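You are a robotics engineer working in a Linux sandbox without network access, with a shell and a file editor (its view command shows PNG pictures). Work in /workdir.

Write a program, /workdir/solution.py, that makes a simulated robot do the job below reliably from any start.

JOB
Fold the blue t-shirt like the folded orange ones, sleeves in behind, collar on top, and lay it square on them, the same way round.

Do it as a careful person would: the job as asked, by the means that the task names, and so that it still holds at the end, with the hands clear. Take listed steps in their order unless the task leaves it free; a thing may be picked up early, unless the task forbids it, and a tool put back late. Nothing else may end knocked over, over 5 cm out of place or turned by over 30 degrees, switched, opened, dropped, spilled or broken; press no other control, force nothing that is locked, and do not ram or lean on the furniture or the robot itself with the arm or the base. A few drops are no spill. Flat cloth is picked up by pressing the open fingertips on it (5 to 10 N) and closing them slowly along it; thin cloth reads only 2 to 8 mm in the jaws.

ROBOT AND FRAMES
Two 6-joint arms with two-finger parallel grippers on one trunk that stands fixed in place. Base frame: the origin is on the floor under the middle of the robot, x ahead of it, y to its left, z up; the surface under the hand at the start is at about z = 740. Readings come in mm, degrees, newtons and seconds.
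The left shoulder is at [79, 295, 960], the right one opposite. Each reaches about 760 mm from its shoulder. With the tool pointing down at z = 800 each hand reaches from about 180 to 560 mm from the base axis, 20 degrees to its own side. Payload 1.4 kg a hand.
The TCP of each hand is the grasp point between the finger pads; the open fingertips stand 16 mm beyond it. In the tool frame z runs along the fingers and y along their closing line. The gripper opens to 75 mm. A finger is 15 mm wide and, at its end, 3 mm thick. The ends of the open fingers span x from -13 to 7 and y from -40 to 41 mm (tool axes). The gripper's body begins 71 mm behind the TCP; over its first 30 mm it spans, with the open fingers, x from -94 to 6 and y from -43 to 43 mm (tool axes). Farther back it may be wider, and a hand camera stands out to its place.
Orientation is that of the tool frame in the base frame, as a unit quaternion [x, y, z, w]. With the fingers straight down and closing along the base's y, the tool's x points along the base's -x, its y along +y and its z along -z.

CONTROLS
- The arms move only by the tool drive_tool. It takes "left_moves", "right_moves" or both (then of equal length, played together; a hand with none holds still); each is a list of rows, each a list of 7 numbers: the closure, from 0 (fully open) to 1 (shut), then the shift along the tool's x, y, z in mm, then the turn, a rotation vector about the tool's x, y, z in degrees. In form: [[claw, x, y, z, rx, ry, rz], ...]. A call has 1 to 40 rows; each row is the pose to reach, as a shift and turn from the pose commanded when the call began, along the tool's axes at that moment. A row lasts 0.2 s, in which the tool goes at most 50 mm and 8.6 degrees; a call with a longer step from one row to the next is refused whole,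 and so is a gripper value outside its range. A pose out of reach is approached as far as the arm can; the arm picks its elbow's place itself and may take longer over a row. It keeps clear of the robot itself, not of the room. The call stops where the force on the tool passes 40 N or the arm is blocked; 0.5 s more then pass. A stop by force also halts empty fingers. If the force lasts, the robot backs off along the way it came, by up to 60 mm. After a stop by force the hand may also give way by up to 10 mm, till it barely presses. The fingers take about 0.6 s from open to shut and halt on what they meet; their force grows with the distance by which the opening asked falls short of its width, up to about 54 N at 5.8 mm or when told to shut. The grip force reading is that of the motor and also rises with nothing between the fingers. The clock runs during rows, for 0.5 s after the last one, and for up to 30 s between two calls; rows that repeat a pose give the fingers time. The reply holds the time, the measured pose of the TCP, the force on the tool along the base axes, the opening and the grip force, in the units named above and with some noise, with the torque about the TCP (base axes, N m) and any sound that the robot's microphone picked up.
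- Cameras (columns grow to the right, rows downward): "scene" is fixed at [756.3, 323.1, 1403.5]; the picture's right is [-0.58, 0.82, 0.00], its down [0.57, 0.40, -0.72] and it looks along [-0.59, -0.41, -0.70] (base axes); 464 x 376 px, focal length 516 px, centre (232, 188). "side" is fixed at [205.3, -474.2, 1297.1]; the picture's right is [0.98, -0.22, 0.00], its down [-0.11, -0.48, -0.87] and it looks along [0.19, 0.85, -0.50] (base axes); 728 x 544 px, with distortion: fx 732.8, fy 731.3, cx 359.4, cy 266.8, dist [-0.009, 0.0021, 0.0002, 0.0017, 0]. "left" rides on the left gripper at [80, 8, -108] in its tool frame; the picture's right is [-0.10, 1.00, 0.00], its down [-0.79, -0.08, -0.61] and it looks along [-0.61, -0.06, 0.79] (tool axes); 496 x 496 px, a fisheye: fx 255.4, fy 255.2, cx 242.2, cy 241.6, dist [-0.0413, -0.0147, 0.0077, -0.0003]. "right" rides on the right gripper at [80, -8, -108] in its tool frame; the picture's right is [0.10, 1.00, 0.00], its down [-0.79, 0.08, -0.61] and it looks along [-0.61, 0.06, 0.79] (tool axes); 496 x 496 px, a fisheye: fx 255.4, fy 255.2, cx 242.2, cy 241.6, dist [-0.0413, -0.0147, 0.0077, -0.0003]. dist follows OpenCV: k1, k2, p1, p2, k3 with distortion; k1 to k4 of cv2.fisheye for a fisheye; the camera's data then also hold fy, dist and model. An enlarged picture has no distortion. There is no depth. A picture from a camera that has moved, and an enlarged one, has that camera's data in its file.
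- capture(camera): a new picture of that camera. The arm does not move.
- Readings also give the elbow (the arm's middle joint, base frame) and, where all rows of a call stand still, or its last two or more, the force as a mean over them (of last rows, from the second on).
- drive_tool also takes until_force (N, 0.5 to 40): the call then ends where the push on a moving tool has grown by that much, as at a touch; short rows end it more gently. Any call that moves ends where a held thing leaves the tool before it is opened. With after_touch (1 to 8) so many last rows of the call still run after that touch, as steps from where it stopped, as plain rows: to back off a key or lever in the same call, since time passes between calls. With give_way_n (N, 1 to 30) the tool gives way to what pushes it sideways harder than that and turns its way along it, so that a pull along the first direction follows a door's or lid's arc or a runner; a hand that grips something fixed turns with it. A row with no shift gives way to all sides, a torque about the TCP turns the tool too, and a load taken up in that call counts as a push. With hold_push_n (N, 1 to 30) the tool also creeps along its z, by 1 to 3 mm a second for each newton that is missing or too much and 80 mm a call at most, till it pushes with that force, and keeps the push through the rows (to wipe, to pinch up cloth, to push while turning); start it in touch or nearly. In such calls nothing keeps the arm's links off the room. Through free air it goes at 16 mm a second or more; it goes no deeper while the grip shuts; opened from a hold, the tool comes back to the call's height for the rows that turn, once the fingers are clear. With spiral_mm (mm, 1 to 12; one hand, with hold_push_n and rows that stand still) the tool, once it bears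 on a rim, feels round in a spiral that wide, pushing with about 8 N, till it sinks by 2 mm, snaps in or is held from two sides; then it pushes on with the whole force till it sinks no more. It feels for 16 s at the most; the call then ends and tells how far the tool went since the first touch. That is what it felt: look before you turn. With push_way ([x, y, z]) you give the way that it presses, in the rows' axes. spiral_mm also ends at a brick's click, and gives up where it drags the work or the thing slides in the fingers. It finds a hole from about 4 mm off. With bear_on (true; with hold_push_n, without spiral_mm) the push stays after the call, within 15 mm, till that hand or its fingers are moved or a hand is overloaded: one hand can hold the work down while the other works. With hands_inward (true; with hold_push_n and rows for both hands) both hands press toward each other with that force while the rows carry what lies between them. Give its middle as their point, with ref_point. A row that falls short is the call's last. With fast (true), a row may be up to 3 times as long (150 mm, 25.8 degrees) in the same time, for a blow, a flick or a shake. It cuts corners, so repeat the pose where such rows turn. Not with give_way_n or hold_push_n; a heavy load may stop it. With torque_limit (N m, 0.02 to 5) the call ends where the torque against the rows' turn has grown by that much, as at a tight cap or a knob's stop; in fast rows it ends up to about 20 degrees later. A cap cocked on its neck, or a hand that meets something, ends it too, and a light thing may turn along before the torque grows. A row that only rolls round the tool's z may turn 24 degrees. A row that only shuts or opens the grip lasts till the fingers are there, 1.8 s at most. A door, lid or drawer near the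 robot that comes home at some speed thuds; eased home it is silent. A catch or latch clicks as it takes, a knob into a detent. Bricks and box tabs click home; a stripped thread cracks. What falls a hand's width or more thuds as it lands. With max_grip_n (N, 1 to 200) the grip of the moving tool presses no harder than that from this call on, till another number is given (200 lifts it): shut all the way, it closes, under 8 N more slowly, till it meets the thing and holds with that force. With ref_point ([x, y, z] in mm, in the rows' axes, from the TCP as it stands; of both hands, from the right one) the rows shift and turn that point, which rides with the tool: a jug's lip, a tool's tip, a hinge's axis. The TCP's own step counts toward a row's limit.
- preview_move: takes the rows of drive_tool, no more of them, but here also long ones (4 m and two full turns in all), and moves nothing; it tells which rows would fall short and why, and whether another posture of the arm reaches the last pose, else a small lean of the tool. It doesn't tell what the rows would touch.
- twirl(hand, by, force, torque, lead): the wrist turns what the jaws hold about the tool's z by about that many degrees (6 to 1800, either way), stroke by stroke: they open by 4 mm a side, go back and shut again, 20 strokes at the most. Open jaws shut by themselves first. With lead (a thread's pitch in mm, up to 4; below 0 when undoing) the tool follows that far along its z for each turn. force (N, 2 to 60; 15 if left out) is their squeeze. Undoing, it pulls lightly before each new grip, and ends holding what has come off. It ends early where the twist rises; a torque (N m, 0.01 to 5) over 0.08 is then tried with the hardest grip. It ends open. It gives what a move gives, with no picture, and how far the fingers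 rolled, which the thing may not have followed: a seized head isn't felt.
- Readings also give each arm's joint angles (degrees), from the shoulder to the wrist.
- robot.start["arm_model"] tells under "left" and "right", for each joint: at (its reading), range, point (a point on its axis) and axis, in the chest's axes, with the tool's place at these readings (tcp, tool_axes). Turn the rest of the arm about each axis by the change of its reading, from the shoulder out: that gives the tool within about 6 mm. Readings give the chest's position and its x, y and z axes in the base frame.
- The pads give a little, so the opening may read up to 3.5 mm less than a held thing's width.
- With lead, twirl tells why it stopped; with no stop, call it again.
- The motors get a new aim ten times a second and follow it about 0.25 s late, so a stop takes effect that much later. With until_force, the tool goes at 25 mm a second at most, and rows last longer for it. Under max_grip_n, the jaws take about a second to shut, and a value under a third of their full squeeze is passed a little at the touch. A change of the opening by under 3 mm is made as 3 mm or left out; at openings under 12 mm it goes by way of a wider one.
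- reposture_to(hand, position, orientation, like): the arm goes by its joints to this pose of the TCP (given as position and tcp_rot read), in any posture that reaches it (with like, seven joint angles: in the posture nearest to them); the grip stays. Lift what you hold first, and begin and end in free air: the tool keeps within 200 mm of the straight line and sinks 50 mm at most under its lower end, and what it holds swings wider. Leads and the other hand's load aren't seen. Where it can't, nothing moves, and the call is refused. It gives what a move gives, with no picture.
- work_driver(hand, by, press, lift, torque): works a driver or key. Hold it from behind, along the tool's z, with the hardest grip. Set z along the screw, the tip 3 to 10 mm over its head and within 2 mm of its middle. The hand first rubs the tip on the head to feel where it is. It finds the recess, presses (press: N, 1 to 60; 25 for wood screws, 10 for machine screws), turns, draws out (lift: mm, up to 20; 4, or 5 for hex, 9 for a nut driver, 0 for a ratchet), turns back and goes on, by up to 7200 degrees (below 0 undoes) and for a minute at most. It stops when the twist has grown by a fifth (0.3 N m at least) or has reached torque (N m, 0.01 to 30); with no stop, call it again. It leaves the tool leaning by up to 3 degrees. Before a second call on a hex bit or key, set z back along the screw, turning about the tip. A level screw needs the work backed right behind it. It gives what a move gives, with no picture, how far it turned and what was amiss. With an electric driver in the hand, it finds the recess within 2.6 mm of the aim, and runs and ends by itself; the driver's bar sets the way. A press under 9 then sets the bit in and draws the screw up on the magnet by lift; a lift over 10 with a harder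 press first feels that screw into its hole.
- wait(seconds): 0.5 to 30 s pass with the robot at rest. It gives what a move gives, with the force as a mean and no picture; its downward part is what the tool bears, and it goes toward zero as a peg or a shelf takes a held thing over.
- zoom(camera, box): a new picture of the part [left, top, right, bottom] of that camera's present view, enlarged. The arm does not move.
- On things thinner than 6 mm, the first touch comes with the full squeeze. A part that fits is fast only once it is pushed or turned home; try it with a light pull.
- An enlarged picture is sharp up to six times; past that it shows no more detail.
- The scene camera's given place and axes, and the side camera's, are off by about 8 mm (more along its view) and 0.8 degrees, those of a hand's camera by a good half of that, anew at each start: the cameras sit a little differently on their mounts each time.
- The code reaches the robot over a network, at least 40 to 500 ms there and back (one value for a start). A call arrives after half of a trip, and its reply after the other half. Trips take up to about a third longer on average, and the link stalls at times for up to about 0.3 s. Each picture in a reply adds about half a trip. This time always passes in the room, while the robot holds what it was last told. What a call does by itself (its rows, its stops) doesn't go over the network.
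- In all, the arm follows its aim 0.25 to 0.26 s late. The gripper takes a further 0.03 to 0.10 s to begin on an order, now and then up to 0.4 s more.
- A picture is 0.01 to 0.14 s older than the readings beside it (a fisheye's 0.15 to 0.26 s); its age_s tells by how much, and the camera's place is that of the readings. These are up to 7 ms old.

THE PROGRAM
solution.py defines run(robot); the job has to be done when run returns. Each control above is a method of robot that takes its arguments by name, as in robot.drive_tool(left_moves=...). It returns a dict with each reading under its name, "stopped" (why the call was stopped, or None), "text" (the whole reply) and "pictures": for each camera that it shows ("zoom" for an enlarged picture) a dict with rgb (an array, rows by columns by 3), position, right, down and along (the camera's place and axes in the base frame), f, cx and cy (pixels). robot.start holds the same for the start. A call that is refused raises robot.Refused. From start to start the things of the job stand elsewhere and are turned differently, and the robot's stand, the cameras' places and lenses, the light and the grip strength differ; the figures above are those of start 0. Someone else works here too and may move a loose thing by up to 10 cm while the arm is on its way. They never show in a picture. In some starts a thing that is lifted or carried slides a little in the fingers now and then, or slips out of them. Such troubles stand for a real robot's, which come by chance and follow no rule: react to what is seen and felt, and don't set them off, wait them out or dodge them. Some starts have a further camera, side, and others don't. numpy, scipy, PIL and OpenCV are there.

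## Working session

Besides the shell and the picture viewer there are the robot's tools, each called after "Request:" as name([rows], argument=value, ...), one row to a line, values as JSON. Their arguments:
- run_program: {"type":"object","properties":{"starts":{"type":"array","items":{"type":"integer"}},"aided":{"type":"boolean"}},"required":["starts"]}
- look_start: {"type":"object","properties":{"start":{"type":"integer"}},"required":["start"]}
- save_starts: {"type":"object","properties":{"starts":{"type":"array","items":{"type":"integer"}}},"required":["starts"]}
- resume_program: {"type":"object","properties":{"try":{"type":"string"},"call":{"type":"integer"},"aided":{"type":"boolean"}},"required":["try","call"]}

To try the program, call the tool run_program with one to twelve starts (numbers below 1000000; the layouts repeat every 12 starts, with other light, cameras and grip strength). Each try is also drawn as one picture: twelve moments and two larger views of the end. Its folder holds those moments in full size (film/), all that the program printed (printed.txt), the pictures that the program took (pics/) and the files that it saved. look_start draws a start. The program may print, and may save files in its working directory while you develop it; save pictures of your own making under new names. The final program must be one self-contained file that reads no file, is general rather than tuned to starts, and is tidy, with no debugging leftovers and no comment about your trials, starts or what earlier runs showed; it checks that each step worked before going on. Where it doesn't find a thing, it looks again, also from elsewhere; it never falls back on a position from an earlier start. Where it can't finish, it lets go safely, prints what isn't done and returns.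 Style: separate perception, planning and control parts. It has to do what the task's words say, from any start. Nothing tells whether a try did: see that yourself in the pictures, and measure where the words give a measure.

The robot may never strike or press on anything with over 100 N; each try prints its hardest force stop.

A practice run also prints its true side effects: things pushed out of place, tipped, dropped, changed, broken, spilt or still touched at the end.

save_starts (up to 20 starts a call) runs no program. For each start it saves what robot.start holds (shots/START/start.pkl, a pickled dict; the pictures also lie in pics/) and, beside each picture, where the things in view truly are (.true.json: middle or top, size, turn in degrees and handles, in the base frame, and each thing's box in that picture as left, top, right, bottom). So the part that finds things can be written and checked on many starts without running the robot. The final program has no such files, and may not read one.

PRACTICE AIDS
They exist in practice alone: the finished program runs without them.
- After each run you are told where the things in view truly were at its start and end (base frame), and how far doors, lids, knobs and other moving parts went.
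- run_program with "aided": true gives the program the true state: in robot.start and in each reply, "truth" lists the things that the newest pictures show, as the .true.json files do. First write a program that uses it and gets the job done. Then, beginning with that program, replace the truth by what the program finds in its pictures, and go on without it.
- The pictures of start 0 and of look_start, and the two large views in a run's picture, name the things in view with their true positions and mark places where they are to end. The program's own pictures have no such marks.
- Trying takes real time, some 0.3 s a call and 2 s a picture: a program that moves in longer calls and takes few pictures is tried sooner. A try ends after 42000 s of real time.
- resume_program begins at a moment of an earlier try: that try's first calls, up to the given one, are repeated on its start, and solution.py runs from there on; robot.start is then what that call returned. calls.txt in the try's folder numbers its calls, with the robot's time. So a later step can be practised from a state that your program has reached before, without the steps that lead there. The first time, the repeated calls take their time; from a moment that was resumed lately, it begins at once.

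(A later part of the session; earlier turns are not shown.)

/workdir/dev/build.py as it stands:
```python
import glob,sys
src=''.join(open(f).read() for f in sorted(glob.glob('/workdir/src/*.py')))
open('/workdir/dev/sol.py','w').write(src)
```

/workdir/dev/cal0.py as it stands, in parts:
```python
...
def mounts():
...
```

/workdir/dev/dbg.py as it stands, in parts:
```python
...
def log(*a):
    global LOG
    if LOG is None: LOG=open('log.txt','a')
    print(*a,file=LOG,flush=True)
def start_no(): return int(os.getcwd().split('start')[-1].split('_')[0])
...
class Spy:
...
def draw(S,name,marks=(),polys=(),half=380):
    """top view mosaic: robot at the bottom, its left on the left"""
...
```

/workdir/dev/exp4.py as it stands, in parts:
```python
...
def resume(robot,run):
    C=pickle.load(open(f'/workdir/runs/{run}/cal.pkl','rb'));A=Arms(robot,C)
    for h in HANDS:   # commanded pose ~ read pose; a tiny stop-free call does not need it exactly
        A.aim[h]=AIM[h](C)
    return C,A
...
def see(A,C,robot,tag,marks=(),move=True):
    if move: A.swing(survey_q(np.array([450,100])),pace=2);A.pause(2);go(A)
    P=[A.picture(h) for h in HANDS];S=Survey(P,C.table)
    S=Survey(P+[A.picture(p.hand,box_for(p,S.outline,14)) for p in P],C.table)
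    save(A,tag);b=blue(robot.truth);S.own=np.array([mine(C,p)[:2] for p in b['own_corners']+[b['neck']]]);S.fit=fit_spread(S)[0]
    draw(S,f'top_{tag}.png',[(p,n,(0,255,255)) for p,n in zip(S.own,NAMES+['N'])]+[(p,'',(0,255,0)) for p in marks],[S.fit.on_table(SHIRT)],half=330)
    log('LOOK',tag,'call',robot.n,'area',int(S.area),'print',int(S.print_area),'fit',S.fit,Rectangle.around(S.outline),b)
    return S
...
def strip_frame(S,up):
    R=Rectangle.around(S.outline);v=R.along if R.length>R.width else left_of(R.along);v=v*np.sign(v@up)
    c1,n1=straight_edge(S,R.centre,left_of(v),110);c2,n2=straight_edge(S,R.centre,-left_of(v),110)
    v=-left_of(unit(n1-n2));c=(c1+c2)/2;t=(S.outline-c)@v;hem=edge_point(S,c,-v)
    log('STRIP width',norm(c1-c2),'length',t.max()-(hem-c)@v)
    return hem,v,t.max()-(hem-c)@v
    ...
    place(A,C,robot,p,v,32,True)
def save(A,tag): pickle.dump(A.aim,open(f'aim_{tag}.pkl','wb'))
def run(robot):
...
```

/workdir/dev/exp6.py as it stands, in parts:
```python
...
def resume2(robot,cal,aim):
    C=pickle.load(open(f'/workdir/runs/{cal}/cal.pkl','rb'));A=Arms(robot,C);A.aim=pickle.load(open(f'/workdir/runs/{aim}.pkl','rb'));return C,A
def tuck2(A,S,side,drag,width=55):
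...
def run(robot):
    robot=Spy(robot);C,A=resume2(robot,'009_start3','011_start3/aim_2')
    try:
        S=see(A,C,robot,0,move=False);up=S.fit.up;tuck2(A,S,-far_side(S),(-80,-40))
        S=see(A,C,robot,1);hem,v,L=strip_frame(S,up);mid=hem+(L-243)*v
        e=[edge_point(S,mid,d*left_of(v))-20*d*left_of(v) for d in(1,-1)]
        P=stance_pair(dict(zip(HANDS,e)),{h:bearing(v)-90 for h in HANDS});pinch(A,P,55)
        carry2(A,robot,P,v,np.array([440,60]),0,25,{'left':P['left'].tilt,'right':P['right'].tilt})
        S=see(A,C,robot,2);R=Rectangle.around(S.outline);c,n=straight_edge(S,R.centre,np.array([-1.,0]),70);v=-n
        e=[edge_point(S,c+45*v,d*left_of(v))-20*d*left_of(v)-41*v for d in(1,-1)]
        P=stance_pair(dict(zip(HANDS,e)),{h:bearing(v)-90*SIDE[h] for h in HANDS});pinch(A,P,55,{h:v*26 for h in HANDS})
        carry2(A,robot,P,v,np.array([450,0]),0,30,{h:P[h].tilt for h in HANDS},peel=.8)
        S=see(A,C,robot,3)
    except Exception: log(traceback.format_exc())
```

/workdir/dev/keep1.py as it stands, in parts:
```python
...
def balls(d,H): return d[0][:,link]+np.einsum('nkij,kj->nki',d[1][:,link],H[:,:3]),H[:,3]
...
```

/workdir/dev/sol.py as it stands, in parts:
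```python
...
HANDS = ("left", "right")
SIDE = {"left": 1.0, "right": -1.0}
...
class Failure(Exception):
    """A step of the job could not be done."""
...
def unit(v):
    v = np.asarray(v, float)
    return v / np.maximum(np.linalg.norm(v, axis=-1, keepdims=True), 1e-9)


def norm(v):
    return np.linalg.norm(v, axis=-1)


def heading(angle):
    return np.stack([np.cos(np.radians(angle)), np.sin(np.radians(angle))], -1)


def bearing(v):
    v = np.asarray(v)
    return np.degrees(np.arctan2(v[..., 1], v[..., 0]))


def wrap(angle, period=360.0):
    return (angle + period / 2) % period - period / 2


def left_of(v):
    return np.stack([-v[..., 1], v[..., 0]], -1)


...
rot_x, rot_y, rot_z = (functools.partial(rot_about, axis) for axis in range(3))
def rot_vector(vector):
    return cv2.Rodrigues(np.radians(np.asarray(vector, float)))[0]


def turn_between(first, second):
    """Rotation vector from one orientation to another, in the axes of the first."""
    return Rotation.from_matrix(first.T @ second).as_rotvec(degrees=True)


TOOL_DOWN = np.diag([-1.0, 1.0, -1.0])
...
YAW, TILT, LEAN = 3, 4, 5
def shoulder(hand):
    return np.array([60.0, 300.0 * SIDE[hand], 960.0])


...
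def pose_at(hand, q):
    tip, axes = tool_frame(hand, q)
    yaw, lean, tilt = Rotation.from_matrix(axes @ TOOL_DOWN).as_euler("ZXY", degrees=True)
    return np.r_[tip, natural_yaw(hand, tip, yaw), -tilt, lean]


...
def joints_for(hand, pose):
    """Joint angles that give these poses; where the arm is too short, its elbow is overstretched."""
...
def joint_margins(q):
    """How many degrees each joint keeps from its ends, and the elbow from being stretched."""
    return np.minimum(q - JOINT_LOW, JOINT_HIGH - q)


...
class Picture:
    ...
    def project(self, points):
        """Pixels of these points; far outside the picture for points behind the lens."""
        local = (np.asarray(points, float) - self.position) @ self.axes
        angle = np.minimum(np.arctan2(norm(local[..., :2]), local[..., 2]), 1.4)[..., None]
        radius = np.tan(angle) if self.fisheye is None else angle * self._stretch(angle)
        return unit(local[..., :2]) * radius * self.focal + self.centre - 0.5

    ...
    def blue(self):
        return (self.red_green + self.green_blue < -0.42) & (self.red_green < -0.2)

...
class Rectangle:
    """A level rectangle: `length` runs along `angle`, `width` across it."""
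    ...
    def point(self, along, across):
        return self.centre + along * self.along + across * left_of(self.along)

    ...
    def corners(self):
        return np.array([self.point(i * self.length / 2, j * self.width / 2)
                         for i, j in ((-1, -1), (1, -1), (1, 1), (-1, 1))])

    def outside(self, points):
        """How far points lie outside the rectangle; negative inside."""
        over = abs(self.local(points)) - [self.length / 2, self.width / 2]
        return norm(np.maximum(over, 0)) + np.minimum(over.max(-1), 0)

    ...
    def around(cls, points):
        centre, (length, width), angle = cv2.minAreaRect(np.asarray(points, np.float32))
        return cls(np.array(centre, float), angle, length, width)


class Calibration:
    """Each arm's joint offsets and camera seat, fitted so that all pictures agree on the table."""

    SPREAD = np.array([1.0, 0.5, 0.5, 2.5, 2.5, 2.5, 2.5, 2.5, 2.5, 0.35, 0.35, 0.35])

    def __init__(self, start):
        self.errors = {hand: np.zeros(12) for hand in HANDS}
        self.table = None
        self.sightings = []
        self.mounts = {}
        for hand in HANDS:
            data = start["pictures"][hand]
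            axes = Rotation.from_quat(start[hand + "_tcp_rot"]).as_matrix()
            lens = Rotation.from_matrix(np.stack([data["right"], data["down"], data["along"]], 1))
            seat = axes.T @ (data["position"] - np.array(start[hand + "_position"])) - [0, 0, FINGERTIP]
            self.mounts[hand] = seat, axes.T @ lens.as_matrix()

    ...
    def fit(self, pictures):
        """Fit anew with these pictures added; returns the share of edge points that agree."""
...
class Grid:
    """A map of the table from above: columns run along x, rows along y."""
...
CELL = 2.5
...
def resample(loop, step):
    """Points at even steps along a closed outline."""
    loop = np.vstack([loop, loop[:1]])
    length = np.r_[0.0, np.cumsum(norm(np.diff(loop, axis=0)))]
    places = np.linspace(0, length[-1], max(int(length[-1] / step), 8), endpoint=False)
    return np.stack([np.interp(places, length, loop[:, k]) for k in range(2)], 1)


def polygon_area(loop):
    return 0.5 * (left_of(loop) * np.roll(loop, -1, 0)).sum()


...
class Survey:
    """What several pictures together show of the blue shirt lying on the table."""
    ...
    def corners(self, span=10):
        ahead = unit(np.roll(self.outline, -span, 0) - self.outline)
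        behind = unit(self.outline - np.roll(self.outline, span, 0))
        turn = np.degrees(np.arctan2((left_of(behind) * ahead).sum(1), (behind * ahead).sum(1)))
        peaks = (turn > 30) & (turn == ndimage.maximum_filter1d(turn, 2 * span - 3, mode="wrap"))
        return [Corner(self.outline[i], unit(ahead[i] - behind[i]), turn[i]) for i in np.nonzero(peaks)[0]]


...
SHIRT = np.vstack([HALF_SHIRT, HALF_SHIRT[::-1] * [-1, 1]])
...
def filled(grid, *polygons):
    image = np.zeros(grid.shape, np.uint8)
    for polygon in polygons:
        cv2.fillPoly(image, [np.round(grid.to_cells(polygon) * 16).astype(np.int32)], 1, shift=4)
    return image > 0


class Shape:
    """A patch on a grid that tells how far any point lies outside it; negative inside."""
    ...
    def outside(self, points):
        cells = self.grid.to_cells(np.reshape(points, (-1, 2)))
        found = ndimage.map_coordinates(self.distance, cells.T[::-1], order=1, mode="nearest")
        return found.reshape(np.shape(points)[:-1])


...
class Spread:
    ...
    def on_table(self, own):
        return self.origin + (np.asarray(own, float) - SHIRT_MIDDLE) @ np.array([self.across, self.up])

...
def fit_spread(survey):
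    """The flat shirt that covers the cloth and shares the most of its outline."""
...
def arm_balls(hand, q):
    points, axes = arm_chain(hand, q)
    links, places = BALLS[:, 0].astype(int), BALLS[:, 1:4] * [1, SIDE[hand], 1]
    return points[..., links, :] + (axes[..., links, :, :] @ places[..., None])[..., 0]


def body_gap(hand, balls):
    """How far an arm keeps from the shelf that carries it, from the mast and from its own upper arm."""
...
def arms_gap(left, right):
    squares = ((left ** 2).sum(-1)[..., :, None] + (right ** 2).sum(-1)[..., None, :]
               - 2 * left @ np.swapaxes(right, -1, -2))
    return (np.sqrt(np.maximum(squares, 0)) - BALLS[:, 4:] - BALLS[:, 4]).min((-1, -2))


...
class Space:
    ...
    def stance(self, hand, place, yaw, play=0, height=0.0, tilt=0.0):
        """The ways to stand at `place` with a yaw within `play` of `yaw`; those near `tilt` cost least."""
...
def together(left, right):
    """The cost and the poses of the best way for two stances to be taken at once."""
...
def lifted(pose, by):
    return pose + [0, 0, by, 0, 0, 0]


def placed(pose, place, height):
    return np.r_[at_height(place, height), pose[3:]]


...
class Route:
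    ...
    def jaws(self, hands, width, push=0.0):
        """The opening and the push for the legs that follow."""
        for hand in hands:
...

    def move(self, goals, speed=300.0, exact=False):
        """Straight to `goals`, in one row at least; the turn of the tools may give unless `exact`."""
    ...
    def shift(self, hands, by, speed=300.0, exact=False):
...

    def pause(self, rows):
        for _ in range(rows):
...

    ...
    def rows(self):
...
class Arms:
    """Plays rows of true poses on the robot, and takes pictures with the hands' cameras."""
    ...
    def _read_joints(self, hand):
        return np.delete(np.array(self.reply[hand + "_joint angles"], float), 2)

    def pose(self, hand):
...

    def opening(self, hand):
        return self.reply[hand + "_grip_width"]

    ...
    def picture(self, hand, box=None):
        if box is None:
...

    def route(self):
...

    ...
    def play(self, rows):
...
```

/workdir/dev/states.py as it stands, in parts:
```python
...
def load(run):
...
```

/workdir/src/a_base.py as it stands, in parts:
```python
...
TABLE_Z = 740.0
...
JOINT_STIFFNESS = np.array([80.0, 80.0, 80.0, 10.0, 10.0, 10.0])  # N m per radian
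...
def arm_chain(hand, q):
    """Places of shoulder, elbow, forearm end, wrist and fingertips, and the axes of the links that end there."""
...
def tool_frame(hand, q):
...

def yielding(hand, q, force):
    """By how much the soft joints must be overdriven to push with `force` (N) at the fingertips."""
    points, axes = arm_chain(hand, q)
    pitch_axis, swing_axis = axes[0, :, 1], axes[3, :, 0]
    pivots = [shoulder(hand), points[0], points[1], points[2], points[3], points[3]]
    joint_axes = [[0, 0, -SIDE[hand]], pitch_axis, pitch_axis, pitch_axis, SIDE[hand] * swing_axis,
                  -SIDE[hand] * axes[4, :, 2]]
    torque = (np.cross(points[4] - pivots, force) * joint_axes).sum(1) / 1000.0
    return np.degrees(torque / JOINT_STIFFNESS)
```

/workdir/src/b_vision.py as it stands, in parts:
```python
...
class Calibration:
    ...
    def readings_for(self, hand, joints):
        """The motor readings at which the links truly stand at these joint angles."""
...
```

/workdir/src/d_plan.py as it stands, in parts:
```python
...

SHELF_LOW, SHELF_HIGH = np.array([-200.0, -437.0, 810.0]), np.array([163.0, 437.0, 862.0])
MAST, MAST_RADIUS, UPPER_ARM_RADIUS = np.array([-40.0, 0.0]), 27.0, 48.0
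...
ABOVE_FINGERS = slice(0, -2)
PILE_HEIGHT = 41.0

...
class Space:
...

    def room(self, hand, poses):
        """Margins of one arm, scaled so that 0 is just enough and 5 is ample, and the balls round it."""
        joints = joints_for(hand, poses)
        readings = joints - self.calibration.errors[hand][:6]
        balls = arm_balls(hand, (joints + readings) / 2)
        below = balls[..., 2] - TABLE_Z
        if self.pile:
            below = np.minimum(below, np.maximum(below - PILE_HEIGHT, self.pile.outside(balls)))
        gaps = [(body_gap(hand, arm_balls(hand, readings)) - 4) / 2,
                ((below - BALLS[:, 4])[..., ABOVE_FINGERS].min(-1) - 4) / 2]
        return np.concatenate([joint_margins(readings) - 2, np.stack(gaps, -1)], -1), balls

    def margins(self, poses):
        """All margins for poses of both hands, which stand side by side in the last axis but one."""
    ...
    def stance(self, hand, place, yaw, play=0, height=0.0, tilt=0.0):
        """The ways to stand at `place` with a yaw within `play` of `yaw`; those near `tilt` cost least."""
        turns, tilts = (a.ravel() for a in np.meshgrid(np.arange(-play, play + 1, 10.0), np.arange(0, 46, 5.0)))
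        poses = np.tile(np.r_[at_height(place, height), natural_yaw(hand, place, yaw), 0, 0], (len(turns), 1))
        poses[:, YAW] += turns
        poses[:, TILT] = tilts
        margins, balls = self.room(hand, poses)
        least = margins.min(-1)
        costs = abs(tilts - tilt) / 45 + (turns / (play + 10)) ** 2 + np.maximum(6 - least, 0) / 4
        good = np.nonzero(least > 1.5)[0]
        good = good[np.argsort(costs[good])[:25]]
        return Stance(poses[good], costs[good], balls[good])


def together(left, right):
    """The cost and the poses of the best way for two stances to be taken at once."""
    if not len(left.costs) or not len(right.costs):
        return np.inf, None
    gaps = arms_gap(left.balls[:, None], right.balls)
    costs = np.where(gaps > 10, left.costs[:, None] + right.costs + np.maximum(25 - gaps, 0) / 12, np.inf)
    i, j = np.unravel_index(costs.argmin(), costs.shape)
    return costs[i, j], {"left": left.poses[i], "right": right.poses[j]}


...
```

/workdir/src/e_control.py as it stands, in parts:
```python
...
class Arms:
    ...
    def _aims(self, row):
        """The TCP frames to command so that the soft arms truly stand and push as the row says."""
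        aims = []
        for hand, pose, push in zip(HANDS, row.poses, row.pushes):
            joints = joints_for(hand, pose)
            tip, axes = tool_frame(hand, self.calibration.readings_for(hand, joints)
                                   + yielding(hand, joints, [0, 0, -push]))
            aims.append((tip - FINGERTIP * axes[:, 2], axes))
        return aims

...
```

```bash
cd /workdir; cat > src/f_legs.py <<'E'


# ======================================================================================
# Planning: the legs of pinching, carrying and letting go
# ======================================================================================

PINCH_FORCE = 7.0
QUICK, BRISK, GENTLE, CREEP = 470.0, 235.0, 120.0, 47.0  # mm per second


def add_pinch(route, poses, width, slides=None):
    """Down onto the cloth with open jaws, press, and shut; a hand's slide ends at its pose."""
    slides = {hand: np.r_[(slides or {}).get(hand, (0, 0)), 0, 0, 0, 0] for hand in poses}
    starts = {hand: pose - slides[hand] for hand, pose in poses.items()}
    route.jaws(poses, width)
    route.move({hand: lifted(pose, 100) for hand, pose in starts.items()}, QUICK)
    route.move({hand: lifted(pose, 30) for hand, pose in starts.items()}, BRISK)
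    route.move(starts, CREEP, exact=True)
    for share in (0.5, 1.0):
        route.jaws(poses, width, share * PINCH_FORCE)
        route.pause(1)
    for step in range(5):
        route.jaws(poses, width * (1 - step / 4), PINCH_FORCE + 0.5 * (step % 2))
        route.move({hand: pose + slides[hand] * min(step + 1, 4) / 4 for hand, pose in starts.items()}, exact=True)
    route.pause(1)
    route.jaws(poses, 0.0)


def add_release(route, hands, outward, width=40.0, sweep=35.0):
    """Open so that the inner finger stays put, and stroke the held edge down with it."""
    for opening, slide in ((0.0, width / 4), (width / 2, width / 4), (width, 0.0)):
        route.jaws(hands, opening)
        route.shift(hands, np.r_[slide * outward, 0])
    route.shift(hands, np.r_[sweep * outward, 0], 2 * CREEP)
    route.shift(hands, [0, 0, 90], 1.5 * BRISK)


def survey_pose(hand, target):
    """High up and tipped so that the hand's camera has a clear view of the table toward `target`."""
    turn = min(-SIDE[hand] * bearing(target - shoulder(hand)[:2]), 34.0)
    return pose_at(hand, np.array([turn, -16.0, 85.0, 85.0, 90.0, 0.0]))
E
python dev/build.py; mkdir -p dev/old/dev; for f in prim exp1 exp2 exp3 exp4 exp5 exp6 exp7 exp8 dry3 dry4 dry5 dry6 dry7 dry8 fake keep0 keep1 keep2 acc1 cal0 cal1 cal2 cal3 cal4 chk0 feas1 fit1 lie_old sol_old; do mv dev/$f.py dev/old/dev/; done
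cat > dev/kit.py <<'E'
"""helpers for trials"""
from dbg import *
from sol import *
import sol
NAMES=['H0','H1','S0','S1']
PILES={k:((v[0],v[1],771),v[2]) for k,v in enumerate([(560,-316,-92),(450,-377,-80),(494,-412,-107),(443,-321,-93),(141,-578,-158),(611,74,-58),(536,-462,-105),(416,-426,-103),(109,-698,-122),(512,-353,-114),(469,-330,-65),(569,-292,-111)])}
def mine(C,p): return rot_z((C.errors['right'][0]-C.errors['left'][0])/2)@np.array(p,float)
def pile_of(C,st):
    c,yaw=PILES[st%12];return Rectangle(mine(C,c)[:2],yaw+90+bearing(mine(C,[1,0,0])),244,215)
def load_cal(run):
    C=pickle.load(open(f'/workdir/runs/{run}/cal.pkl','rb'))
    if int(run[:3])<14: C.mounts={h:(s-[0,0,16],l) for h,(s,l) in C.mounts.items()}
    return C
def resume(robot,cal,aim):
    C=load_cal(cal);A=Arms(robot,C);a=pickle.load(open(f'/workdir/runs/{aim}.pkl','rb'));A.aims=[a[h] for h in HANDS] if isinstance(a,dict) else a
    A.row.widths=np.array([40.,40]);A.space.pile=pile_of(C,start_no());return C,A
def save(A,tag): pickle.dump(A.aims,open(f'aim_{tag}.pkl','wb'))
def box_for(pic,pts,pad=10):
    px=pic.project(np.c_[pts,np.full(len(pts),750.)]);lo,hi=px.min(0)-pad,px.max(0)+pad;s=min((hi-lo).max(),495);c=np.clip((lo+hi)/2,s/2,496-s/2)
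    return [*(c-s/2),*(c+s/2)]
def do(A,r): t=time.time();rows=r.rows();log('  planned',len(r.wish),'points',len(rows),'rows',round(time.time()-t,2));A.play(rows)
def see(A,C,robot,tag,marks=(),move=True,at=(450,50)):
    if move: r=A.route();r.move({h:survey_pose(h,np.array(at)) for h in HANDS},QUICK);r.pause(2);do(A,r)
    P=[A.picture(h) for h in HANDS];S=Survey(P,C.table)
    S=Survey(P+[A.picture(p.hand,box_for(p,S.outline,14)) for p in P],C.table)
    save(A,tag);b=blue(robot.truth);S.own=np.array([mine(C,p)[:2] for p in b['own_corners']+[b['neck']]]);S.fit=fit_spread(S)[0]
    draw(S,f'top_{tag}.png',[(p,n,(0,255,255)) for p,n in zip(S.own,NAMES+['N'])]+[(p,'',(0,255,0)) for p in marks],[S.fit.on_table(SHIRT)],half=330)
    log('LOOK',tag,'call',robot.n,'area',int(S.area),'print',int(S.print_area),'fit',S.fit,Rectangle.around(S.outline),b)
    return S
def edge_point(S,p,d):
    t=np.arange(0,400,1.);o=S.shape.outside(p+t[:,None]*d)>0
    return p+t[np.argmax(o)]*d
def straight_edge(S,p,d,half=130):
    E=np.array([edge_point(S,p+t*left_of(d),d) for t in np.linspace(-half,half,11)]);c=E.mean(0);v=np.linalg.svd(E-c)[2][0]
    n=left_of(v);return c,n*np.sign(n@d)
def strip_frame(S,up):
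    R=Rectangle.around(S.outline);v=R.along if R.length>R.width else left_of(R.along);v=v*np.sign(v@up)
    c1,n1=straight_edge(S,R.centre,left_of(v),110);c2,n2=straight_edge(S,R.centre,-left_of(v),110)
    v=-left_of(unit(n1-n2));c=(c1+c2)/2;t=(S.outline-c)@v;hem=edge_point(S,c,-v)
    log('STRIP width',norm(c1-c2),'length',t.max()-(hem-c)@v)
    return hem,v,t.max()-(hem-c)@v
def grab(A,P,width,slides=None):
    r=A.route();add_pinch(r,P,width,slides);do(A,r)
    log('GRAB',*[(h,p,'err',A.pose(h)-p,A.opening(h)) for h,p in P.items()])
    if min(A.opening(h) for h in P)<1.2: raise Failure('empty')
def holding(A,P):
    r=A.route();r.jaws(P,0.);return r
def synth(P):
    S=Survey.__new__(Survey);S.grid=g=Grid((-100,-900),(1000,800),CELL);S.mask=filled(g,P);S.shape=Shape(g,S.mask);S.print_area=0
    S.outline=resample(P,4.);S.outline=S.outline if polygon_area(S.outline)>0 else S.outline[::-1];S.centre=g.points[S.mask].mean(0);return S
E
cat > dev/fake.py <<'E'
"""kinematic stand-in to catch errors before a slow run"""
from kit import *
def frame_joints(h,p,R):
    yaw,lean,tilt=Rotation.from_matrix(R@TOOL_DOWN).as_euler("ZXY",degrees=True);return joints_for(h,np.r_[p+16*R[:,2],yaw,-tilt,lean])
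class Fake:
    class Refused(Exception):pass
    def __init__(s,st,aim=None):
        s.start=pickle.load(open(f'/workdir/shots/{st}/start.pkl','rb'));s.st=st;s.t=0;s.verbose=True
        s.truth=pickle.load(open(f'/workdir/dev/cal_{st}.pkl','rb'))[2];s.start['truth']=s.truth
        s.p={h:(np.array(s.start[h+'_position']),Rotation.from_quat(s.start[h+'_tcp_rot']).as_matrix()) for h in HANDS}
        if aim:
            a=pickle.load(open(f'/workdir/runs/{aim}.pkl','rb'));s.p=dict(a) if isinstance(a,dict) else dict(zip(HANDS,a));s.start.update(s.reply())
    def reply(s):
        r={'stopped':None,'text':'','time_s':round(s.t,1),'truth':s.truth}
        for h in HANDS:
            r[h+'_position']=s.p[h][0].tolist();r[h+'_tcp_rot']=Rotation.from_matrix(s.p[h][1]).as_quat();r[h+'_force']=[0,0,0];r[h+'_grip_width']=5.
            r[h+'_joint angles']=np.insert(frame_joints(h,*s.p[h]),2,0)
        return r
    def drive_tool(s,fast=False,**kw):
        for h in HANDS:
            if h+'_moves' not in kw: continue
            p0,R0=s.p[h];assert len(kw[h+'_moves'])<=40
            for row in kw[h+'_moves']:
                p,R=p0+R0@row[1:4],R0@rot_vector(row[4:]);k=3 if fast else 1
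                assert 0<=row[0]<=1 and norm(p-s.p[h][0])<=50*k and norm(turn_between(s.p[h][1],R))<=8.6*k,(norm(p-s.p[h][0]),norm(turn_between(s.p[h][1],R)))
                s.p[h]=p,R
            n=len(kw[h+'_moves'])
        s.t+=n*.2+.8;return s.reply()
    def wait(s,seconds): s.t+=seconds;return s.reply()
    def capture(s,camera): return {'pictures':{camera:s.start['pictures'][camera]},'truth':s.truth}
    def zoom(s,camera,box): return {'pictures':{'zoom':s.start['pictures'][camera]},'truth':s.truth}
    def preview_move(s,**kw):
        Q={}
        for h in HANDS:
            p0,R0=s.p[h];Q[h]=np.array([frame_joints(h,p0+R0@row[1:4],R0@rot_vector(row[4:])) for row in kw[h+'_moves']])
        m=[joint_margins(Q[h]) for h in HANDS];B=[arm_balls(h,Q[h]) for h in HANDS];b=[body_gap(h,x) for h,x in zip(HANDS,B)];g=arms_gap(*B)
        if s.verbose: print('preview',len(g),'joint',[int(v.min()) for v in m],'body',[int(v.min()) for v in b],'arms',int(g.min()),'at',g.argmin(),'roll',[int(abs(Q[h][:,5]).max()) for h in HANDS])
        return {'text':'every row is in reach'}
E
cat > dev/exp8.py <<'E'
from kit import *
def packet(A,robot,P,v,centre,ang,grip=25,top=0):
    w=heading(ang);turn=wrap(ang-bearing(v));mid=(P['left']+P['right'])[:2]/2;D=244-grip
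    off={h:(P[h][:2]-mid)@left_of(v) for h in HANDS};off={h:o+2*np.sign(o) for h,o in off.items()}
    cost,E=together(*[A.space.stance(h,centre-(122-grip)*w+off[h]*left_of(w),P[h][YAW]+turn,30,15,P[h][TILT]) for h in HANDS]);log('END STANCE',cost,E)
    r=holding(A,P)
    def to(c,z,k,speed): r.move({h:placed(P[h]+k*(E[h]-P[h]),c+off[h]*left_of(heading(bearing(v)+k*turn)),z) for h in HANDS},speed)
    to(mid,70,0,BRISK)
    for k in np.linspace(0,1,7)[1:]: to(mid+k*(centre+140*w-mid),70+(top+D+45-70)*min(1.7*k,1),k,BRISK)
    r.pause(2)
    for s,z,pace in((140,D+5,.6),(80,D-40,.8),(-122+grip+45,48,.8),(-122+grip,15,.5)): to(centre+s*w,top+z,1,pace*BRISK)
    add_release(r,HANDS,-w);do(A,r)
def frame(S,up):
    R=Rectangle.around(S.outline);v=max((heading(R.angle+90*k) for k in range(4)),key=lambda d:d@up)
    e,n=straight_edge(S,R.centre,-v,70);v=-n;l=[edge_point(S,R.centre,d*left_of(v)) for d in(1,-1)];t=(S.outline-e)@v
    c=(l[0]+l[1])/2;c=c+v*((e-c)@v+t.max()/2);log('PACKET',c,bearing(v),t.max(),norm(l[0]-l[1]));return Rectangle(c,bearing(v),t.max(),norm(l[0]-l[1]))
def look_pile(A,C,robot,tag):
    T=A.space.pile;az=bearing(T.centre-shoulder('right')[:2]);r=A.route()
    r.move({'right':np.r_[T.centre+85*heading(az),1040,az,30,0],'left':pose_at('left',np.array([45,-16,85,85,90,0.]))},QUICK);r.pause(2);do(A,r)
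    for k in HANDS:
        q=A.picture(k);z=A.picture(k,box_for(q,Rectangle(T.centre,T.angle,340,340).corners()));cv2.imwrite(f'pile_{tag}_{k}.png',z.rgb[...,::-1])
    cv2.imwrite(f'pile_{tag}_scene.png',robot.zoom(camera='scene',box=[90,90,290,290])['pictures']['zoom']['rgb'][...,::-1]);save(A,tag);log('END',robot.truth)
def side_drag(A,C,robot,F,lift,width=55):
    T=A.space.pile;n=-left_of(F.along);m=-left_of(T.along);a=F.point(0,-F.width/2)-(width/2+1)*n;b=T.point(0,-F.width/2)-(width/2+1)*m;L=norm(b-a)
    p=A.space.stance('right',a,F.angle).poses[0];P={'right':p}
    grab(A,P,width,{'right':-n*(width/2-3)});p=p+[0,0,0,wrap(T.angle-F.angle),0,0];r=holding(A,P)
    for s,z in((30,45),(70,lift),(L-130,lift),(L-60,41+22),(L,41+14)):
        r.move({'right':placed(p,a+s*unit(b-a),z)},140)
        if s==L-130: do(A,r);r=holding(A,P);cv2.imwrite('mid_scene.png',robot.zoom(camera='scene',box=[90,70,330,310])['pictures']['zoom']['rgb'][...,::-1])
    add_release(r,['right'],m);do(A,r)
AIM='012_start3/aim_1'
def run(robot):
    robot=Spy(robot);C,A=resume(robot,'009_start3',AIM)
    try:
        S=see(A,C,robot,0,move=False);hem,v,L=strip_frame(S,heading(96));mid=hem+(L-243)*v
        e=[edge_point(S,mid,d*left_of(v))-20*d*left_of(v) for d in(1,-1)]
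        cost,P=together(*[A.space.stance(h,p,bearing(v)-90) for h,p in zip(HANDS,e)]);grab(A,P,55)
        packet(A,robot,P,v,np.array([440,-20.]),0)
        S=see(A,C,robot,1);F=frame(S,heading(0));side_drag(A,C,robot,F,90);look_pile(A,C,robot,2)
    except Exception: log(traceback.format_exc())
E
cat > dev/dry8.py <<'E'
import os,sys;sys.path.insert(0,'/workdir/dev')
os.makedirs('/tmp/x_start3',exist_ok=True);os.chdir('/tmp/x_start3');open('log.txt','w')
from fake import *
import exp8
def see(A,C,robot,tag,marks=(),move=True):
    if move: r=A.route();r.move({h:survey_pose(h,np.array([450,50])) for h in HANDS},QUICK);r.pause(2);do(A,r)
    return synth(Rectangle(np.array([405,75.]),94,480,225).corners() if tag<1 else Rectangle(np.array([440,-20.]),0,244,225).corners())
exp8.see=see
exp8.run(Fake(3,exp8.AIM));print(open('log.txt').read())
E
python dev/dry8.py | cut -c1-250
```

```text
preview 20 joint [18, 7] body [-10, 120] arms 17 at 3 roll [58, 37]
preview 36 joint [4, 2] body [-13, 55] arms 17 at 8 roll [108, 113]
preview 8 joint [7, 8] body [79, 86] arms 84 at 0 roll [39, 92]
preview 18 joint [7, 18] body [79, 104] arms 197 at 0 roll [2, 25]
preview 10 joint [7, 31] body [79, 165] arms 267 at 0 roll [2, 26]
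preview 13 joint [7, 19] body [79, 147] arms 363 at 0 roll [2, 18]
preview 5 joint [7, 21] body [79, 149] arms 329 at 2 roll [2, 12]
STRIP width 229.0909090909092 length 482.41681819346405
  planned 21 points 20 rows 0.03
#2 drive_tool t=4.8 real=0/0 rows=20 {'fast': True} L [284, 86, 733] F[0, 0, 0] w5.0 R [472, 85, 724] F[0, 0, 0] w5.0 
GRAB ('left', array([310.4,  65.4, 740. ,   4.2,  45. ,   0. ]), 'err', array([-20.8,  15.8, -18.7,  -1.4,  -5.2,   3.5]), 5.0) ('right', array([498.9,  79.3, 740. ,   4.2,  25. ,   0. ]), 'err', array([-23.2, -17.9, -36.1,   0.4,  -5.6,  -3.4]), 5.0
END STANCE 0.3611111111111111 {'left': array([343. ,  76.5, 755. , -90. ,  45. ,   0. ]), 'right': array([ 343. , -116.5,  755. ,  -70. ,   20. ,    0. ])}
  planned 33 points 36 rows 0.19
#4 drive_tool t=12.8 real=0/0 rows=36 {'fast': True} L [290, 95, 858] F[0, 0, 0] w5.0 R [293, -96, 860] F[0, 0, 0] w5.0 
  planned 10 points 8 rows 0.01
#6 drive_tool t=15.2 real=0/0 rows=8 {'fast': True} L [244, 185, 1120] F[0, 0, 0] w5.0 R [251, -162, 1126] F[0, 0, 0] w5.0 
PACKET [439. -20.] -0.0 246.00000000000006 228.00000000000006
  planned 18 points 18 rows 0.01
#8 drive_tool t=19.6 real=0/0 rows=18 {'fast': True} L [244, 185, 1120] F[0, 0, 0] w5.0 R [442, -93, 736] F[0, 0, 0] w5.0 
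GRAB ('right', array([ 439. , -105.5,  740. ,   -0. ,    0. ,    0. ]), 'err', array([ -5.5,  -5.1, -18.7,   0. ,  -1. ,  -1.2]), 5.0)
  planned 8 points 10 rows 0.0
#10 drive_tool t=22.4 real=0/0 rows=10 {'fast': False} L [244, 185, 1120] F[0, 0, 0] w5.0 R [446, -278, 844] F[0, 0, 0] w5.0 
#11 zoom scene real=0
  planned 12 points 13 rows 0.0
#13 drive_tool t=25.8 real=0/0 rows=13 {'fast': False} L [244, 185, 1120] F[0, 0, 0] w5.0 R [440, -469, 899] F[0, 0, 0] w5.0 
  planned 7 points 5 rows 0.01
#15 drive_tool t=27.6 real=0/0 rows=5 {'fast': True} L [216, 149, 1120] F[0, 0, 0] w5.0 R [525, -329, 1061] F[0, 0, 0] w5.0 
#16 capture left real=0
#17 zoom left real=0
#18 capture right real=0
#19 zoom right real=0
#20 zoom scene real=0
END [{'name': 'blue t-shirt', 'centre': [553.0, 35.0, 766.0], 'corners': [[599.0, -91.0, 769.0], [652.0, 102.0, 743.0], [496.0, 173.0, 748.0], [444.0, -34.0, 745.0]], 'top_z': 820.0, 'own_corners': [[507.0, -4.0, 746.0], [518.0, 49.0, 742.0], [572.0,
```

```bash
cd /workdir; python - <<'E'
s=open('src/a_base.py').read()
a=s.index('def yielding')
s=s[:a]+'''def yielding(hand, q, push):
    """By how much the soft joints must be overdriven for the fingertips to push down with `push` (N)."""
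    points, axes = arm_chain(hand, q)
    pitch = axes[..., 0, :, 1]
    turns = np.stack([0 * pitch, pitch, pitch, pitch, SIDE[hand] * axes[..., 3, :, 0],
                      -SIDE[hand] * axes[..., 4, :, 2]], -2)
    levers = points[..., 4:, :] - points[..., [0, 0, 1, 2, 3, 3], :]
    return np.degrees((np.cross(levers, [0, 0, -push]) * turns).sum(-1) / 1000.0 / JOINT_STIFFNESS)
'''
open('src/a_base.py','w').write(s)
s=open('src/e_control.py').read()
s=s.replace('''            tip, axes = tool_frame(hand, self.calibration.readings_for(hand, joints)
                                   + yielding(hand, joints, [0, 0, -push]))''','''            tip, axes = tool_frame(hand, self.calibration.readings_for(hand, joints) + yielding(hand, joints, push))''')
open('src/e_control.py','w').write(s)
s=open('src/d_plan.py').read()
s=s.replace('def room(self, hand, poses):','def room(self, hand, poses, push=0.0):').replace('''        below = balls[..., 2] - TABLE_Z
''','''        if push:
            readings += yielding(hand, joints, push)
        below = balls[..., 2] - TABLE_Z
''').replace('''        least = margins.min(-1)
        costs''','''        least = margins.min(-1)
        if not height:
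            least = np.minimum(least, self.room(hand, poses, PINCH_FORCE)[0].min(-1))
        costs''').replace('PILE_HEIGHT = 41.0','PILE_HEIGHT, PINCH_FORCE = 41.0, 7.0')
open('src/d_plan.py','w').write(s)
s=open('src/f_legs.py').read().replace('PINCH_FORCE = 7.0\n','')
open('src/f_legs.py','w').write(s)
E
python dev/build.py; python dev/dry8.py | cut -c1-250 | head -16
```

```text
preview 20 joint [18, 7] body [-10, 120] arms 17 at 3 roll [58, 37]
preview 36 joint [4, 2] body [-13, 55] arms 17 at 8 roll [108, 113]
preview 8 joint [7, 8] body [79, 86] arms 84 at 0 roll [39, 92]
preview 18 joint [7, 18] body [79, 104] arms 197 at 0 roll [2, 25]
preview 10 joint [7, 31] body [79, 165] arms 267 at 0 roll [2, 26]
preview 13 joint [7, 19] body [79, 147] arms 363 at 0 roll [2, 18]
preview 5 joint [7, 21] body [79, 149] arms 329 at 2 roll [2, 12]
STRIP width 229.0909090909092 length 482.41681819346405
  planned 21 points 20 rows 0.03
#2 drive_tool t=4.8 real=0/0 rows=20 {'fast': True} L [284, 86, 733] F[0, 0, 0] w5.0 R [472, 85, 724] F[0, 0, 0] w5.0 
GRAB ('left', array([310.4,  65.4, 740. ,   4.2,  45. ,   0. ]), 'err', array([-20.8,  15.8, -18.7,  -1.4,  -5.2,   3.5]), 5.0) ('right', array([498.9,  79.3, 740. ,   4.2,  25. ,   0. ]), 'err', array([-23.2, -17.9, -36.1,   0.4,  -5.6,  -3.4]), 5.0
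END STANCE 0.3611111111111111 {'left': array([343. ,  76.5, 755. , -90. ,  45. ,   0. ]), 'right': array([ 343. , -116.5,  755. ,  -70. ,   20. ,    0. ])}
  planned 33 points 36 rows 0.19
#4 drive_tool t=12.8 real=0/0 rows=36 {'fast': True} L [290, 95, 858] F[0, 0, 0] w5.0 R [293, -96, 860] F[0, 0, 0] w5.0 
  planned 10 points 8 rows 0.01
#6 drive_tool t=15.2 real=0/0 rows=8 {'fast': True} L [244, 185, 1120] F[0, 0, 0] w5.0 R [251, -162, 1126] F[0, 0, 0] w5.0 
```

```bash
cd /workdir; sed -i 's/-437.0, 810.0/-437.0, 600.0/' src/d_plan.py; python dev/build.py; python dev/dry8.py | cut -c1-250 | head -16
```

```text
preview 19 joint [14, 7] body [13, 119] arms 1 at 14 roll [52, 36]
preview 35 joint [5, 3] body [17, 70] arms 11 at 2 roll [110, 110]
preview 8 joint [7, 8] body [79, 86] arms 47 at 0 roll [43, 91]
preview 18 joint [7, 18] body [79, 104] arms 198 at 0 roll [2, 25]
preview 10 joint [7, 31] body [79, 165] arms 268 at 0 roll [2, 26]
preview 13 joint [7, 19] body [79, 147] arms 365 at 0 roll [2, 18]
preview 5 joint [7, 21] body [79, 149] arms 329 at 2 roll [2, 12]
STRIP width 229.0909090909092 length 482.41681819346405
  planned 21 points 19 rows 0.14
#2 drive_tool t=4.6 real=0/0 rows=19 {'fast': True} L [299, 81, 745] F[0, 0, 0] w5.0 R [472, 85, 724] F[0, 0, 0] w5.0 
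GRAB ('left', array([310.4,  65.4, 740. ,   4.2,  15. ,   0. ]), 'err', array([-12.2,  11.1, -11.8,  -0.1,  -2.2,   2.3]), 5.0) ('right', array([498.9,  79.3, 740. ,   4.2,  25. ,   0. ]), 'err', array([-23.2, -17.9, -36.1,   0.4,  -5.6,  -3.4]), 5.0
END STANCE 0.5694444444444444 {'left': array([ 343. ,   76.5,  755. , -100. ,   15. ,    0. ]), 'right': array([ 343. , -116.5,  755. ,  -80. ,    5. ,    0. ])}
  planned 33 points 35 rows 0.1
#4 drive_tool t=12.4 real=0/0 rows=35 {'fast': True} L [291, 89, 862] F[0, 0, 0] w5.0 R [296, -102, 862] F[0, 0, 0] w5.0 
  planned 11 points 8 rows 0.01
#6 drive_tool t=14.8 real=0/0 rows=8 {'fast': True} L [245, 186, 1120] F[0, 0, 0] w5.0 R [251, -162, 1126] F[0, 0, 0] w5.0 
```

```bash
cd /workdir; python - <<'E'
s=open('src/d_plan.py').read()
s=s.replace('''        balls = arm_balls(hand, (joints + readings) / 2)
        if push:
            readings += yielding(hand, joints, push)
''','''        if push:
            joints = readings = readings + yielding(hand, joints, push)
        balls = arm_balls(hand, (joints + readings) / 2)
''').replace('''        below = balls[..., 2] - TABLE_Z
        if self.pile:''','''        below = balls[..., 2] - TABLE_Z + 8 * push
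        if self.pile:''').replace('''        margins, balls = self.room(hand, poses)
        least = margins.min(-1)
        if not height:
            least = np.minimum(least, self.room(hand, poses, PINCH_FORCE)[0].min(-1))
''','''        margins, balls = zip(self.room(hand, poses), self.room(hand, poses, 0.0 if height else PINCH_FORCE))
        least, balls = np.min(margins, axis=(0, 2)), np.stack(balls, 1)
''').replace("gaps = arms_gap(left.balls[:, None], right.balls)","gaps = arms_gap(left.balls[:, None], right.balls).min(-1)").replace("np.where(gaps > 10,","np.where(gaps > 7,")
open('src/d_plan.py','w').write(s)
s=open('dev/exp8.py').read()
s=s.replace('''        cost,P=together(*[A.space.stance(h,p,bearing(v)-90) for h,p in zip(HANDS,e)]);grab(A,P,55)
''','''        for want,play in((0,0),(20,0),(0,10),(0,20)):
            cost,P=together(*[A.space.stance(h,p,bearing(v)-90,play,tilt=want) for h,p in zip(HANDS,e)]);log(cost,P)
            try:
                if P: grab(A,P,55);break
            except Unreachable: pass
''')
open('dev/exp8.py','w').write(s)
E
python dev/build.py; python dev/dry8.py | cut -c1-250 | head -16
```

```text
preview 19 joint [14, 8] body [19, 119] arms -6 at 14 roll [52, 36]
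preview 35 joint [3, 6] body [23, 70] arms 9 at 0 roll [91, 109]
preview 8 joint [7, 8] body [79, 86] arms 41 at 0 roll [42, 91]
preview 18 joint [7, 18] body [79, 104] arms 198 at 0 roll [2, 25]
preview 10 joint [7, 31] body [79, 165] arms 267 at 0 roll [2, 26]
preview 13 joint [7, 19] body [79, 147] arms 365 at 0 roll [2, 18]
preview 5 joint [7, 21] body [79, 149] arms 329 at 2 roll [2, 12]
STRIP width 229.0909090909092 length 482.41681819346405
inf {'left': array([310.4,  65.4, 740. ,   4.2,   0. ,   0. ]), 'right': array([498.9,  79.3, 740. ,   4.2,  25. ,   0. ])}
inf {'left': array([310.4,  65.4, 740. ,   4.2,  10. ,   0. ]), 'right': array([498.9,  79.3, 740. ,   4.2,  25. ,   0. ])}
  planned 21 points 19 rows 0.13
#2 drive_tool t=4.6 real=0/0 rows=19 {'fast': True} L [303, 80, 746] F[0, 0, 0] w5.0 R [472, 85, 724] F[0, 0, 0] w5.0 
GRAB ('left', array([310.4,  65.4, 740. ,   4.2,  10. ,   0. ]), 'err', array([ -9.2,   9.6, -11.5,   0. ,  -1.5,   2. ]), 5.0) ('right', array([498.9,  79.3, 740. ,   4.2,  25. ,   0. ]), 'err', array([-23.2, -17.9, -36.1,   0.4,  -5.6,  -3.4]), 5.0
END STANCE 0.5694444444444444 {'left': array([ 343. ,   76.5,  755. , -100. ,   10. ,    0. ]), 'right': array([ 343. , -116.5,  755. ,  -80. ,    5. ,    0. ])}
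  planned 33 points 35 rows 0.19
#4 drive_tool t=12.4 real=0/1 rows=35 {'fast': True} L [290, 87, 862] F[0, 0, 0] w5.0 R [296, -102, 862] F[0, 0, 0] w5.0 
```

```bash
cd /workdir; python - <<'E'
s=open('src/d_plan.py').read()
s=s.replace('''    return costs[i, j], {"left": left.poses[i], "right": right.poses[j]}''','''    return costs[i, j], {"left": left.poses[i], "right": right.poses[j]} if costs[i, j] < np.inf else None''').replace("[:25]]","[:40]]")
open('src/d_plan.py','w').write(s)
E
sed -i 's/((0,0),(20,0),(0,10),(0,20))/((0,10),(0,20),(10,20),(0,30))/' dev/exp8.py; python dev/build.py; python dev/dry8.py | cut -c1-250 | head -16
```

```text
preview 19 joint [15, 10] body [18, 118] arms 12 at 3 roll [85, 7]
preview 35 joint [6, 4] body [26, 35] arms 7 at 11 roll [86, 111]
preview 7 joint [7, 8] body [79, 86] arms 64 at 0 roll [9, 87]
preview 18 joint [7, 18] body [79, 104] arms 197 at 0 roll [2, 25]
preview 10 joint [7, 31] body [79, 165] arms 267 at 0 roll [2, 26]
preview 13 joint [7, 19] body [79, 147] arms 363 at 0 roll [2, 18]
preview 5 joint [7, 21] body [79, 149] arms 329 at 2 roll [2, 12]
STRIP width 229.0909090909092 length 482.41681819346405
inf None
inf None
inf None
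2.236111111111111 {'left': array([310.4,  65.4, 740. ,  34.2,  25. ,   0. ]), 'right': array([498.9,  79.3, 740. ,  34.2,  25. ,   0. ])}
  planned 21 points 19 rows 0.01
#2 drive_tool t=4.6 real=0/0 rows=19 {'fast': True} L [298, 76, 744] F[0, 0, 0] w5.0 R [472, 78, 723] F[0, 0, 0] w5.0 
GRAB ('left', array([310.4,  65.4, 740. ,  34.2,  25. ,   0. ]), 'err', array([-13.1,   8. , -12.3,  -0.1,  -1.8,   2.6]), 5.0) ('right', array([498.9,  79.3, 740. ,  34.2,  25. ,   0. ]), 'err', array([-24.8, -21.1, -37.1,   0.1,  -7. ,  -0.7]), 5.0
END STANCE 0.0 {'left': array([343. ,  76.5, 755. , -60. ,  25. ,   0. ]), 'right': array([ 343. , -116.5,  755. ,  -60. ,   25. ,    0. ])}
```

```bash
cd /workdir; python - <<'E'
s=open('dev/exp8.py').read()
a=s.index('        for want,play');b=s.index('        packet(A,robot')
s=s[:a]+'''        cost,P=together(*[A.space.stance(h,p,bearing(v)-90,10,height=.01) for h,p in zip(HANDS,e)]);log(cost,P)
        for p in P.values(): p[2]=TABLE_Z
        r=A.route();r.move({'left':lifted(P['left'],150)+[-20,120,0,0,0,0],'right':lifted(P['right'],150)},QUICK);do(A,r)
        grab(A,{'right':P['right']},55)
        r=holding(A,['right']);r.pause(1);do(A,r);grab(A,{'left':P['left']},55)
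'''+s[b:]
open('dev/exp8.py','w').write(s)
E
python dev/dry8.py | cut -c1-250 | head -26
```

```text
preview 5 joint [11, 11] body [79, 117] arms 39 at 4 roll [33, 41]
preview 15 joint [41, 8] body [100, 128] arms 40 at 0 roll [33, 36]
preview 1 joint [41, 11] body [100, 139] arms 43 at 0 roll [33, 36]
preview 16 joint [41, 5] body [12, 129] arms 4 at 13 roll [58, 36]
preview 36 joint [4, 4] body [17, 70] arms 11 at 3 roll [111, 111]
preview 8 joint [7, 8] body [79, 86] arms 47 at 0 roll [43, 91]
preview 18 joint [7, 18] body [79, 104] arms 198 at 0 roll [2, 25]
preview 10 joint [7, 31] body [79, 165] arms 268 at 0 roll [2, 26]
preview 13 joint [7, 19] body [79, 147] arms 365 at 0 roll [2, 18]
preview 5 joint [7, 21] body [79, 149] arms 329 at 2 roll [2, 12]
STRIP width 229.0909090909092 length 482.41681819346405
1.8764322806878386 {'left': array([310.4,  65.4, 740. ,   4.2,  15. ,   0. ]), 'right': array([498.9,  79.3, 740. ,   4.2,  25. ,   0. ])}
  planned 12 points 5 rows 0.01
#2 drive_tool t=1.8 real=0/0 rows=5 {'fast': True} L [287, 190, 906] F[0, 0, 0] w5.0 R [481, 96, 914] F[0, 0, 0] w5.0 
  planned 11 points 15 rows 0.01
#4 drive_tool t=5.6 real=0/0 rows=15 {'fast': True} L [287, 190, 906] F[0, 0, 0] w5.0 R [472, 85, 724] F[0, 0, 0] w5.0 
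GRAB ('right', array([498.9,  79.3, 740. ,   4.2,  25. ,   0. ]), 'err', array([-23.2, -17.9, -36.1,   0.4,  -5.6,  -3.4]), 5.0)
  planned 1 points 1 rows 0.0
#6 drive_tool t=6.6 real=0/0 rows=1 {'fast': False} L [287, 190, 906] F[0, 0, 0] w5.0 R [493, 102, 761] F[0, 0, 0] w5.0 
  planned 13 points 16 rows 0.05
#8 drive_tool t=10.6 real=0/0 rows=16 {'fast': True} L [299, 81, 745] F[0, 0, 0] w5.0 R [494, 102, 761] F[0, 0, 0] w5.0 
GRAB ('left', array([310.4,  65.4, 740. ,   4.2,  15. ,   0. ]), 'err', array([-12.2,  11.1, -11.8,  -0.1,  -2.2,   2.3]), 5.0)
END STANCE 0.5694444444444444 {'left': array([ 343. ,   76.5,  755. , -100. ,   15. ,    0. ]), 'right': array([ 343. , -116.5,  755. ,  -80. ,    5. ,    0. ])}
  planned 33 points 36 rows 0.09
#10 drive_tool t=18.6 real=0/0 rows=36 {'fast': True} L [291, 89, 862] F[0, 0, 0] w5.0 R [296, -102, 862] F[0, 0, 0] w5.0 
  planned 11 points 8 rows 0.01
```

Request:
resume_program(try="012_start3", call=74, aided=true)

```text
start 3: the program ran to its end; ended at 175 s after 14 calls; force stops 0; side effects: ct tee is still touched; picture: runs/014_start3/film.png
truly, at the start (base frame, mm): blue t-shirt middle [553.0, 35.0, 766.0], its own corners (two of the hem, then the upper outer ends) [[507.0, -4.0, 746.0], [518.0, 49.0, 742.0], [572.0, 6.0, 741.0], [508.0, 174.0, 747.0]], the middle of its top edge [580.0, 83.0, 742.0], 20% lying open; folded orange t-shirt middle [443.0, -321.0, 771.0], turned -93.0 degrees; folded orange t-shirt middle [441.0, -320.0, 750.0], turned -96.0 degrees
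truly, at the end (base frame, mm): blue t-shirt middle [586.0, -71.0, 842.0], its own corners (two of the hem, then the upper outer ends) [[553.0, -82.0, 741.0], [577.0, -130.0, 783.0], [622.0, -66.0, 830.0], [553.0, 84.0, 742.0]], the middle of its top edge [642.0, -77.0, 759.0], 13% lying open; folded orange t-shirt middle [443.0, -321.0, 771.0], turned -93.0 degrees; folded orange t-shirt middle [441.0, -320.0, 750.0], turned -96.0 degrees
```

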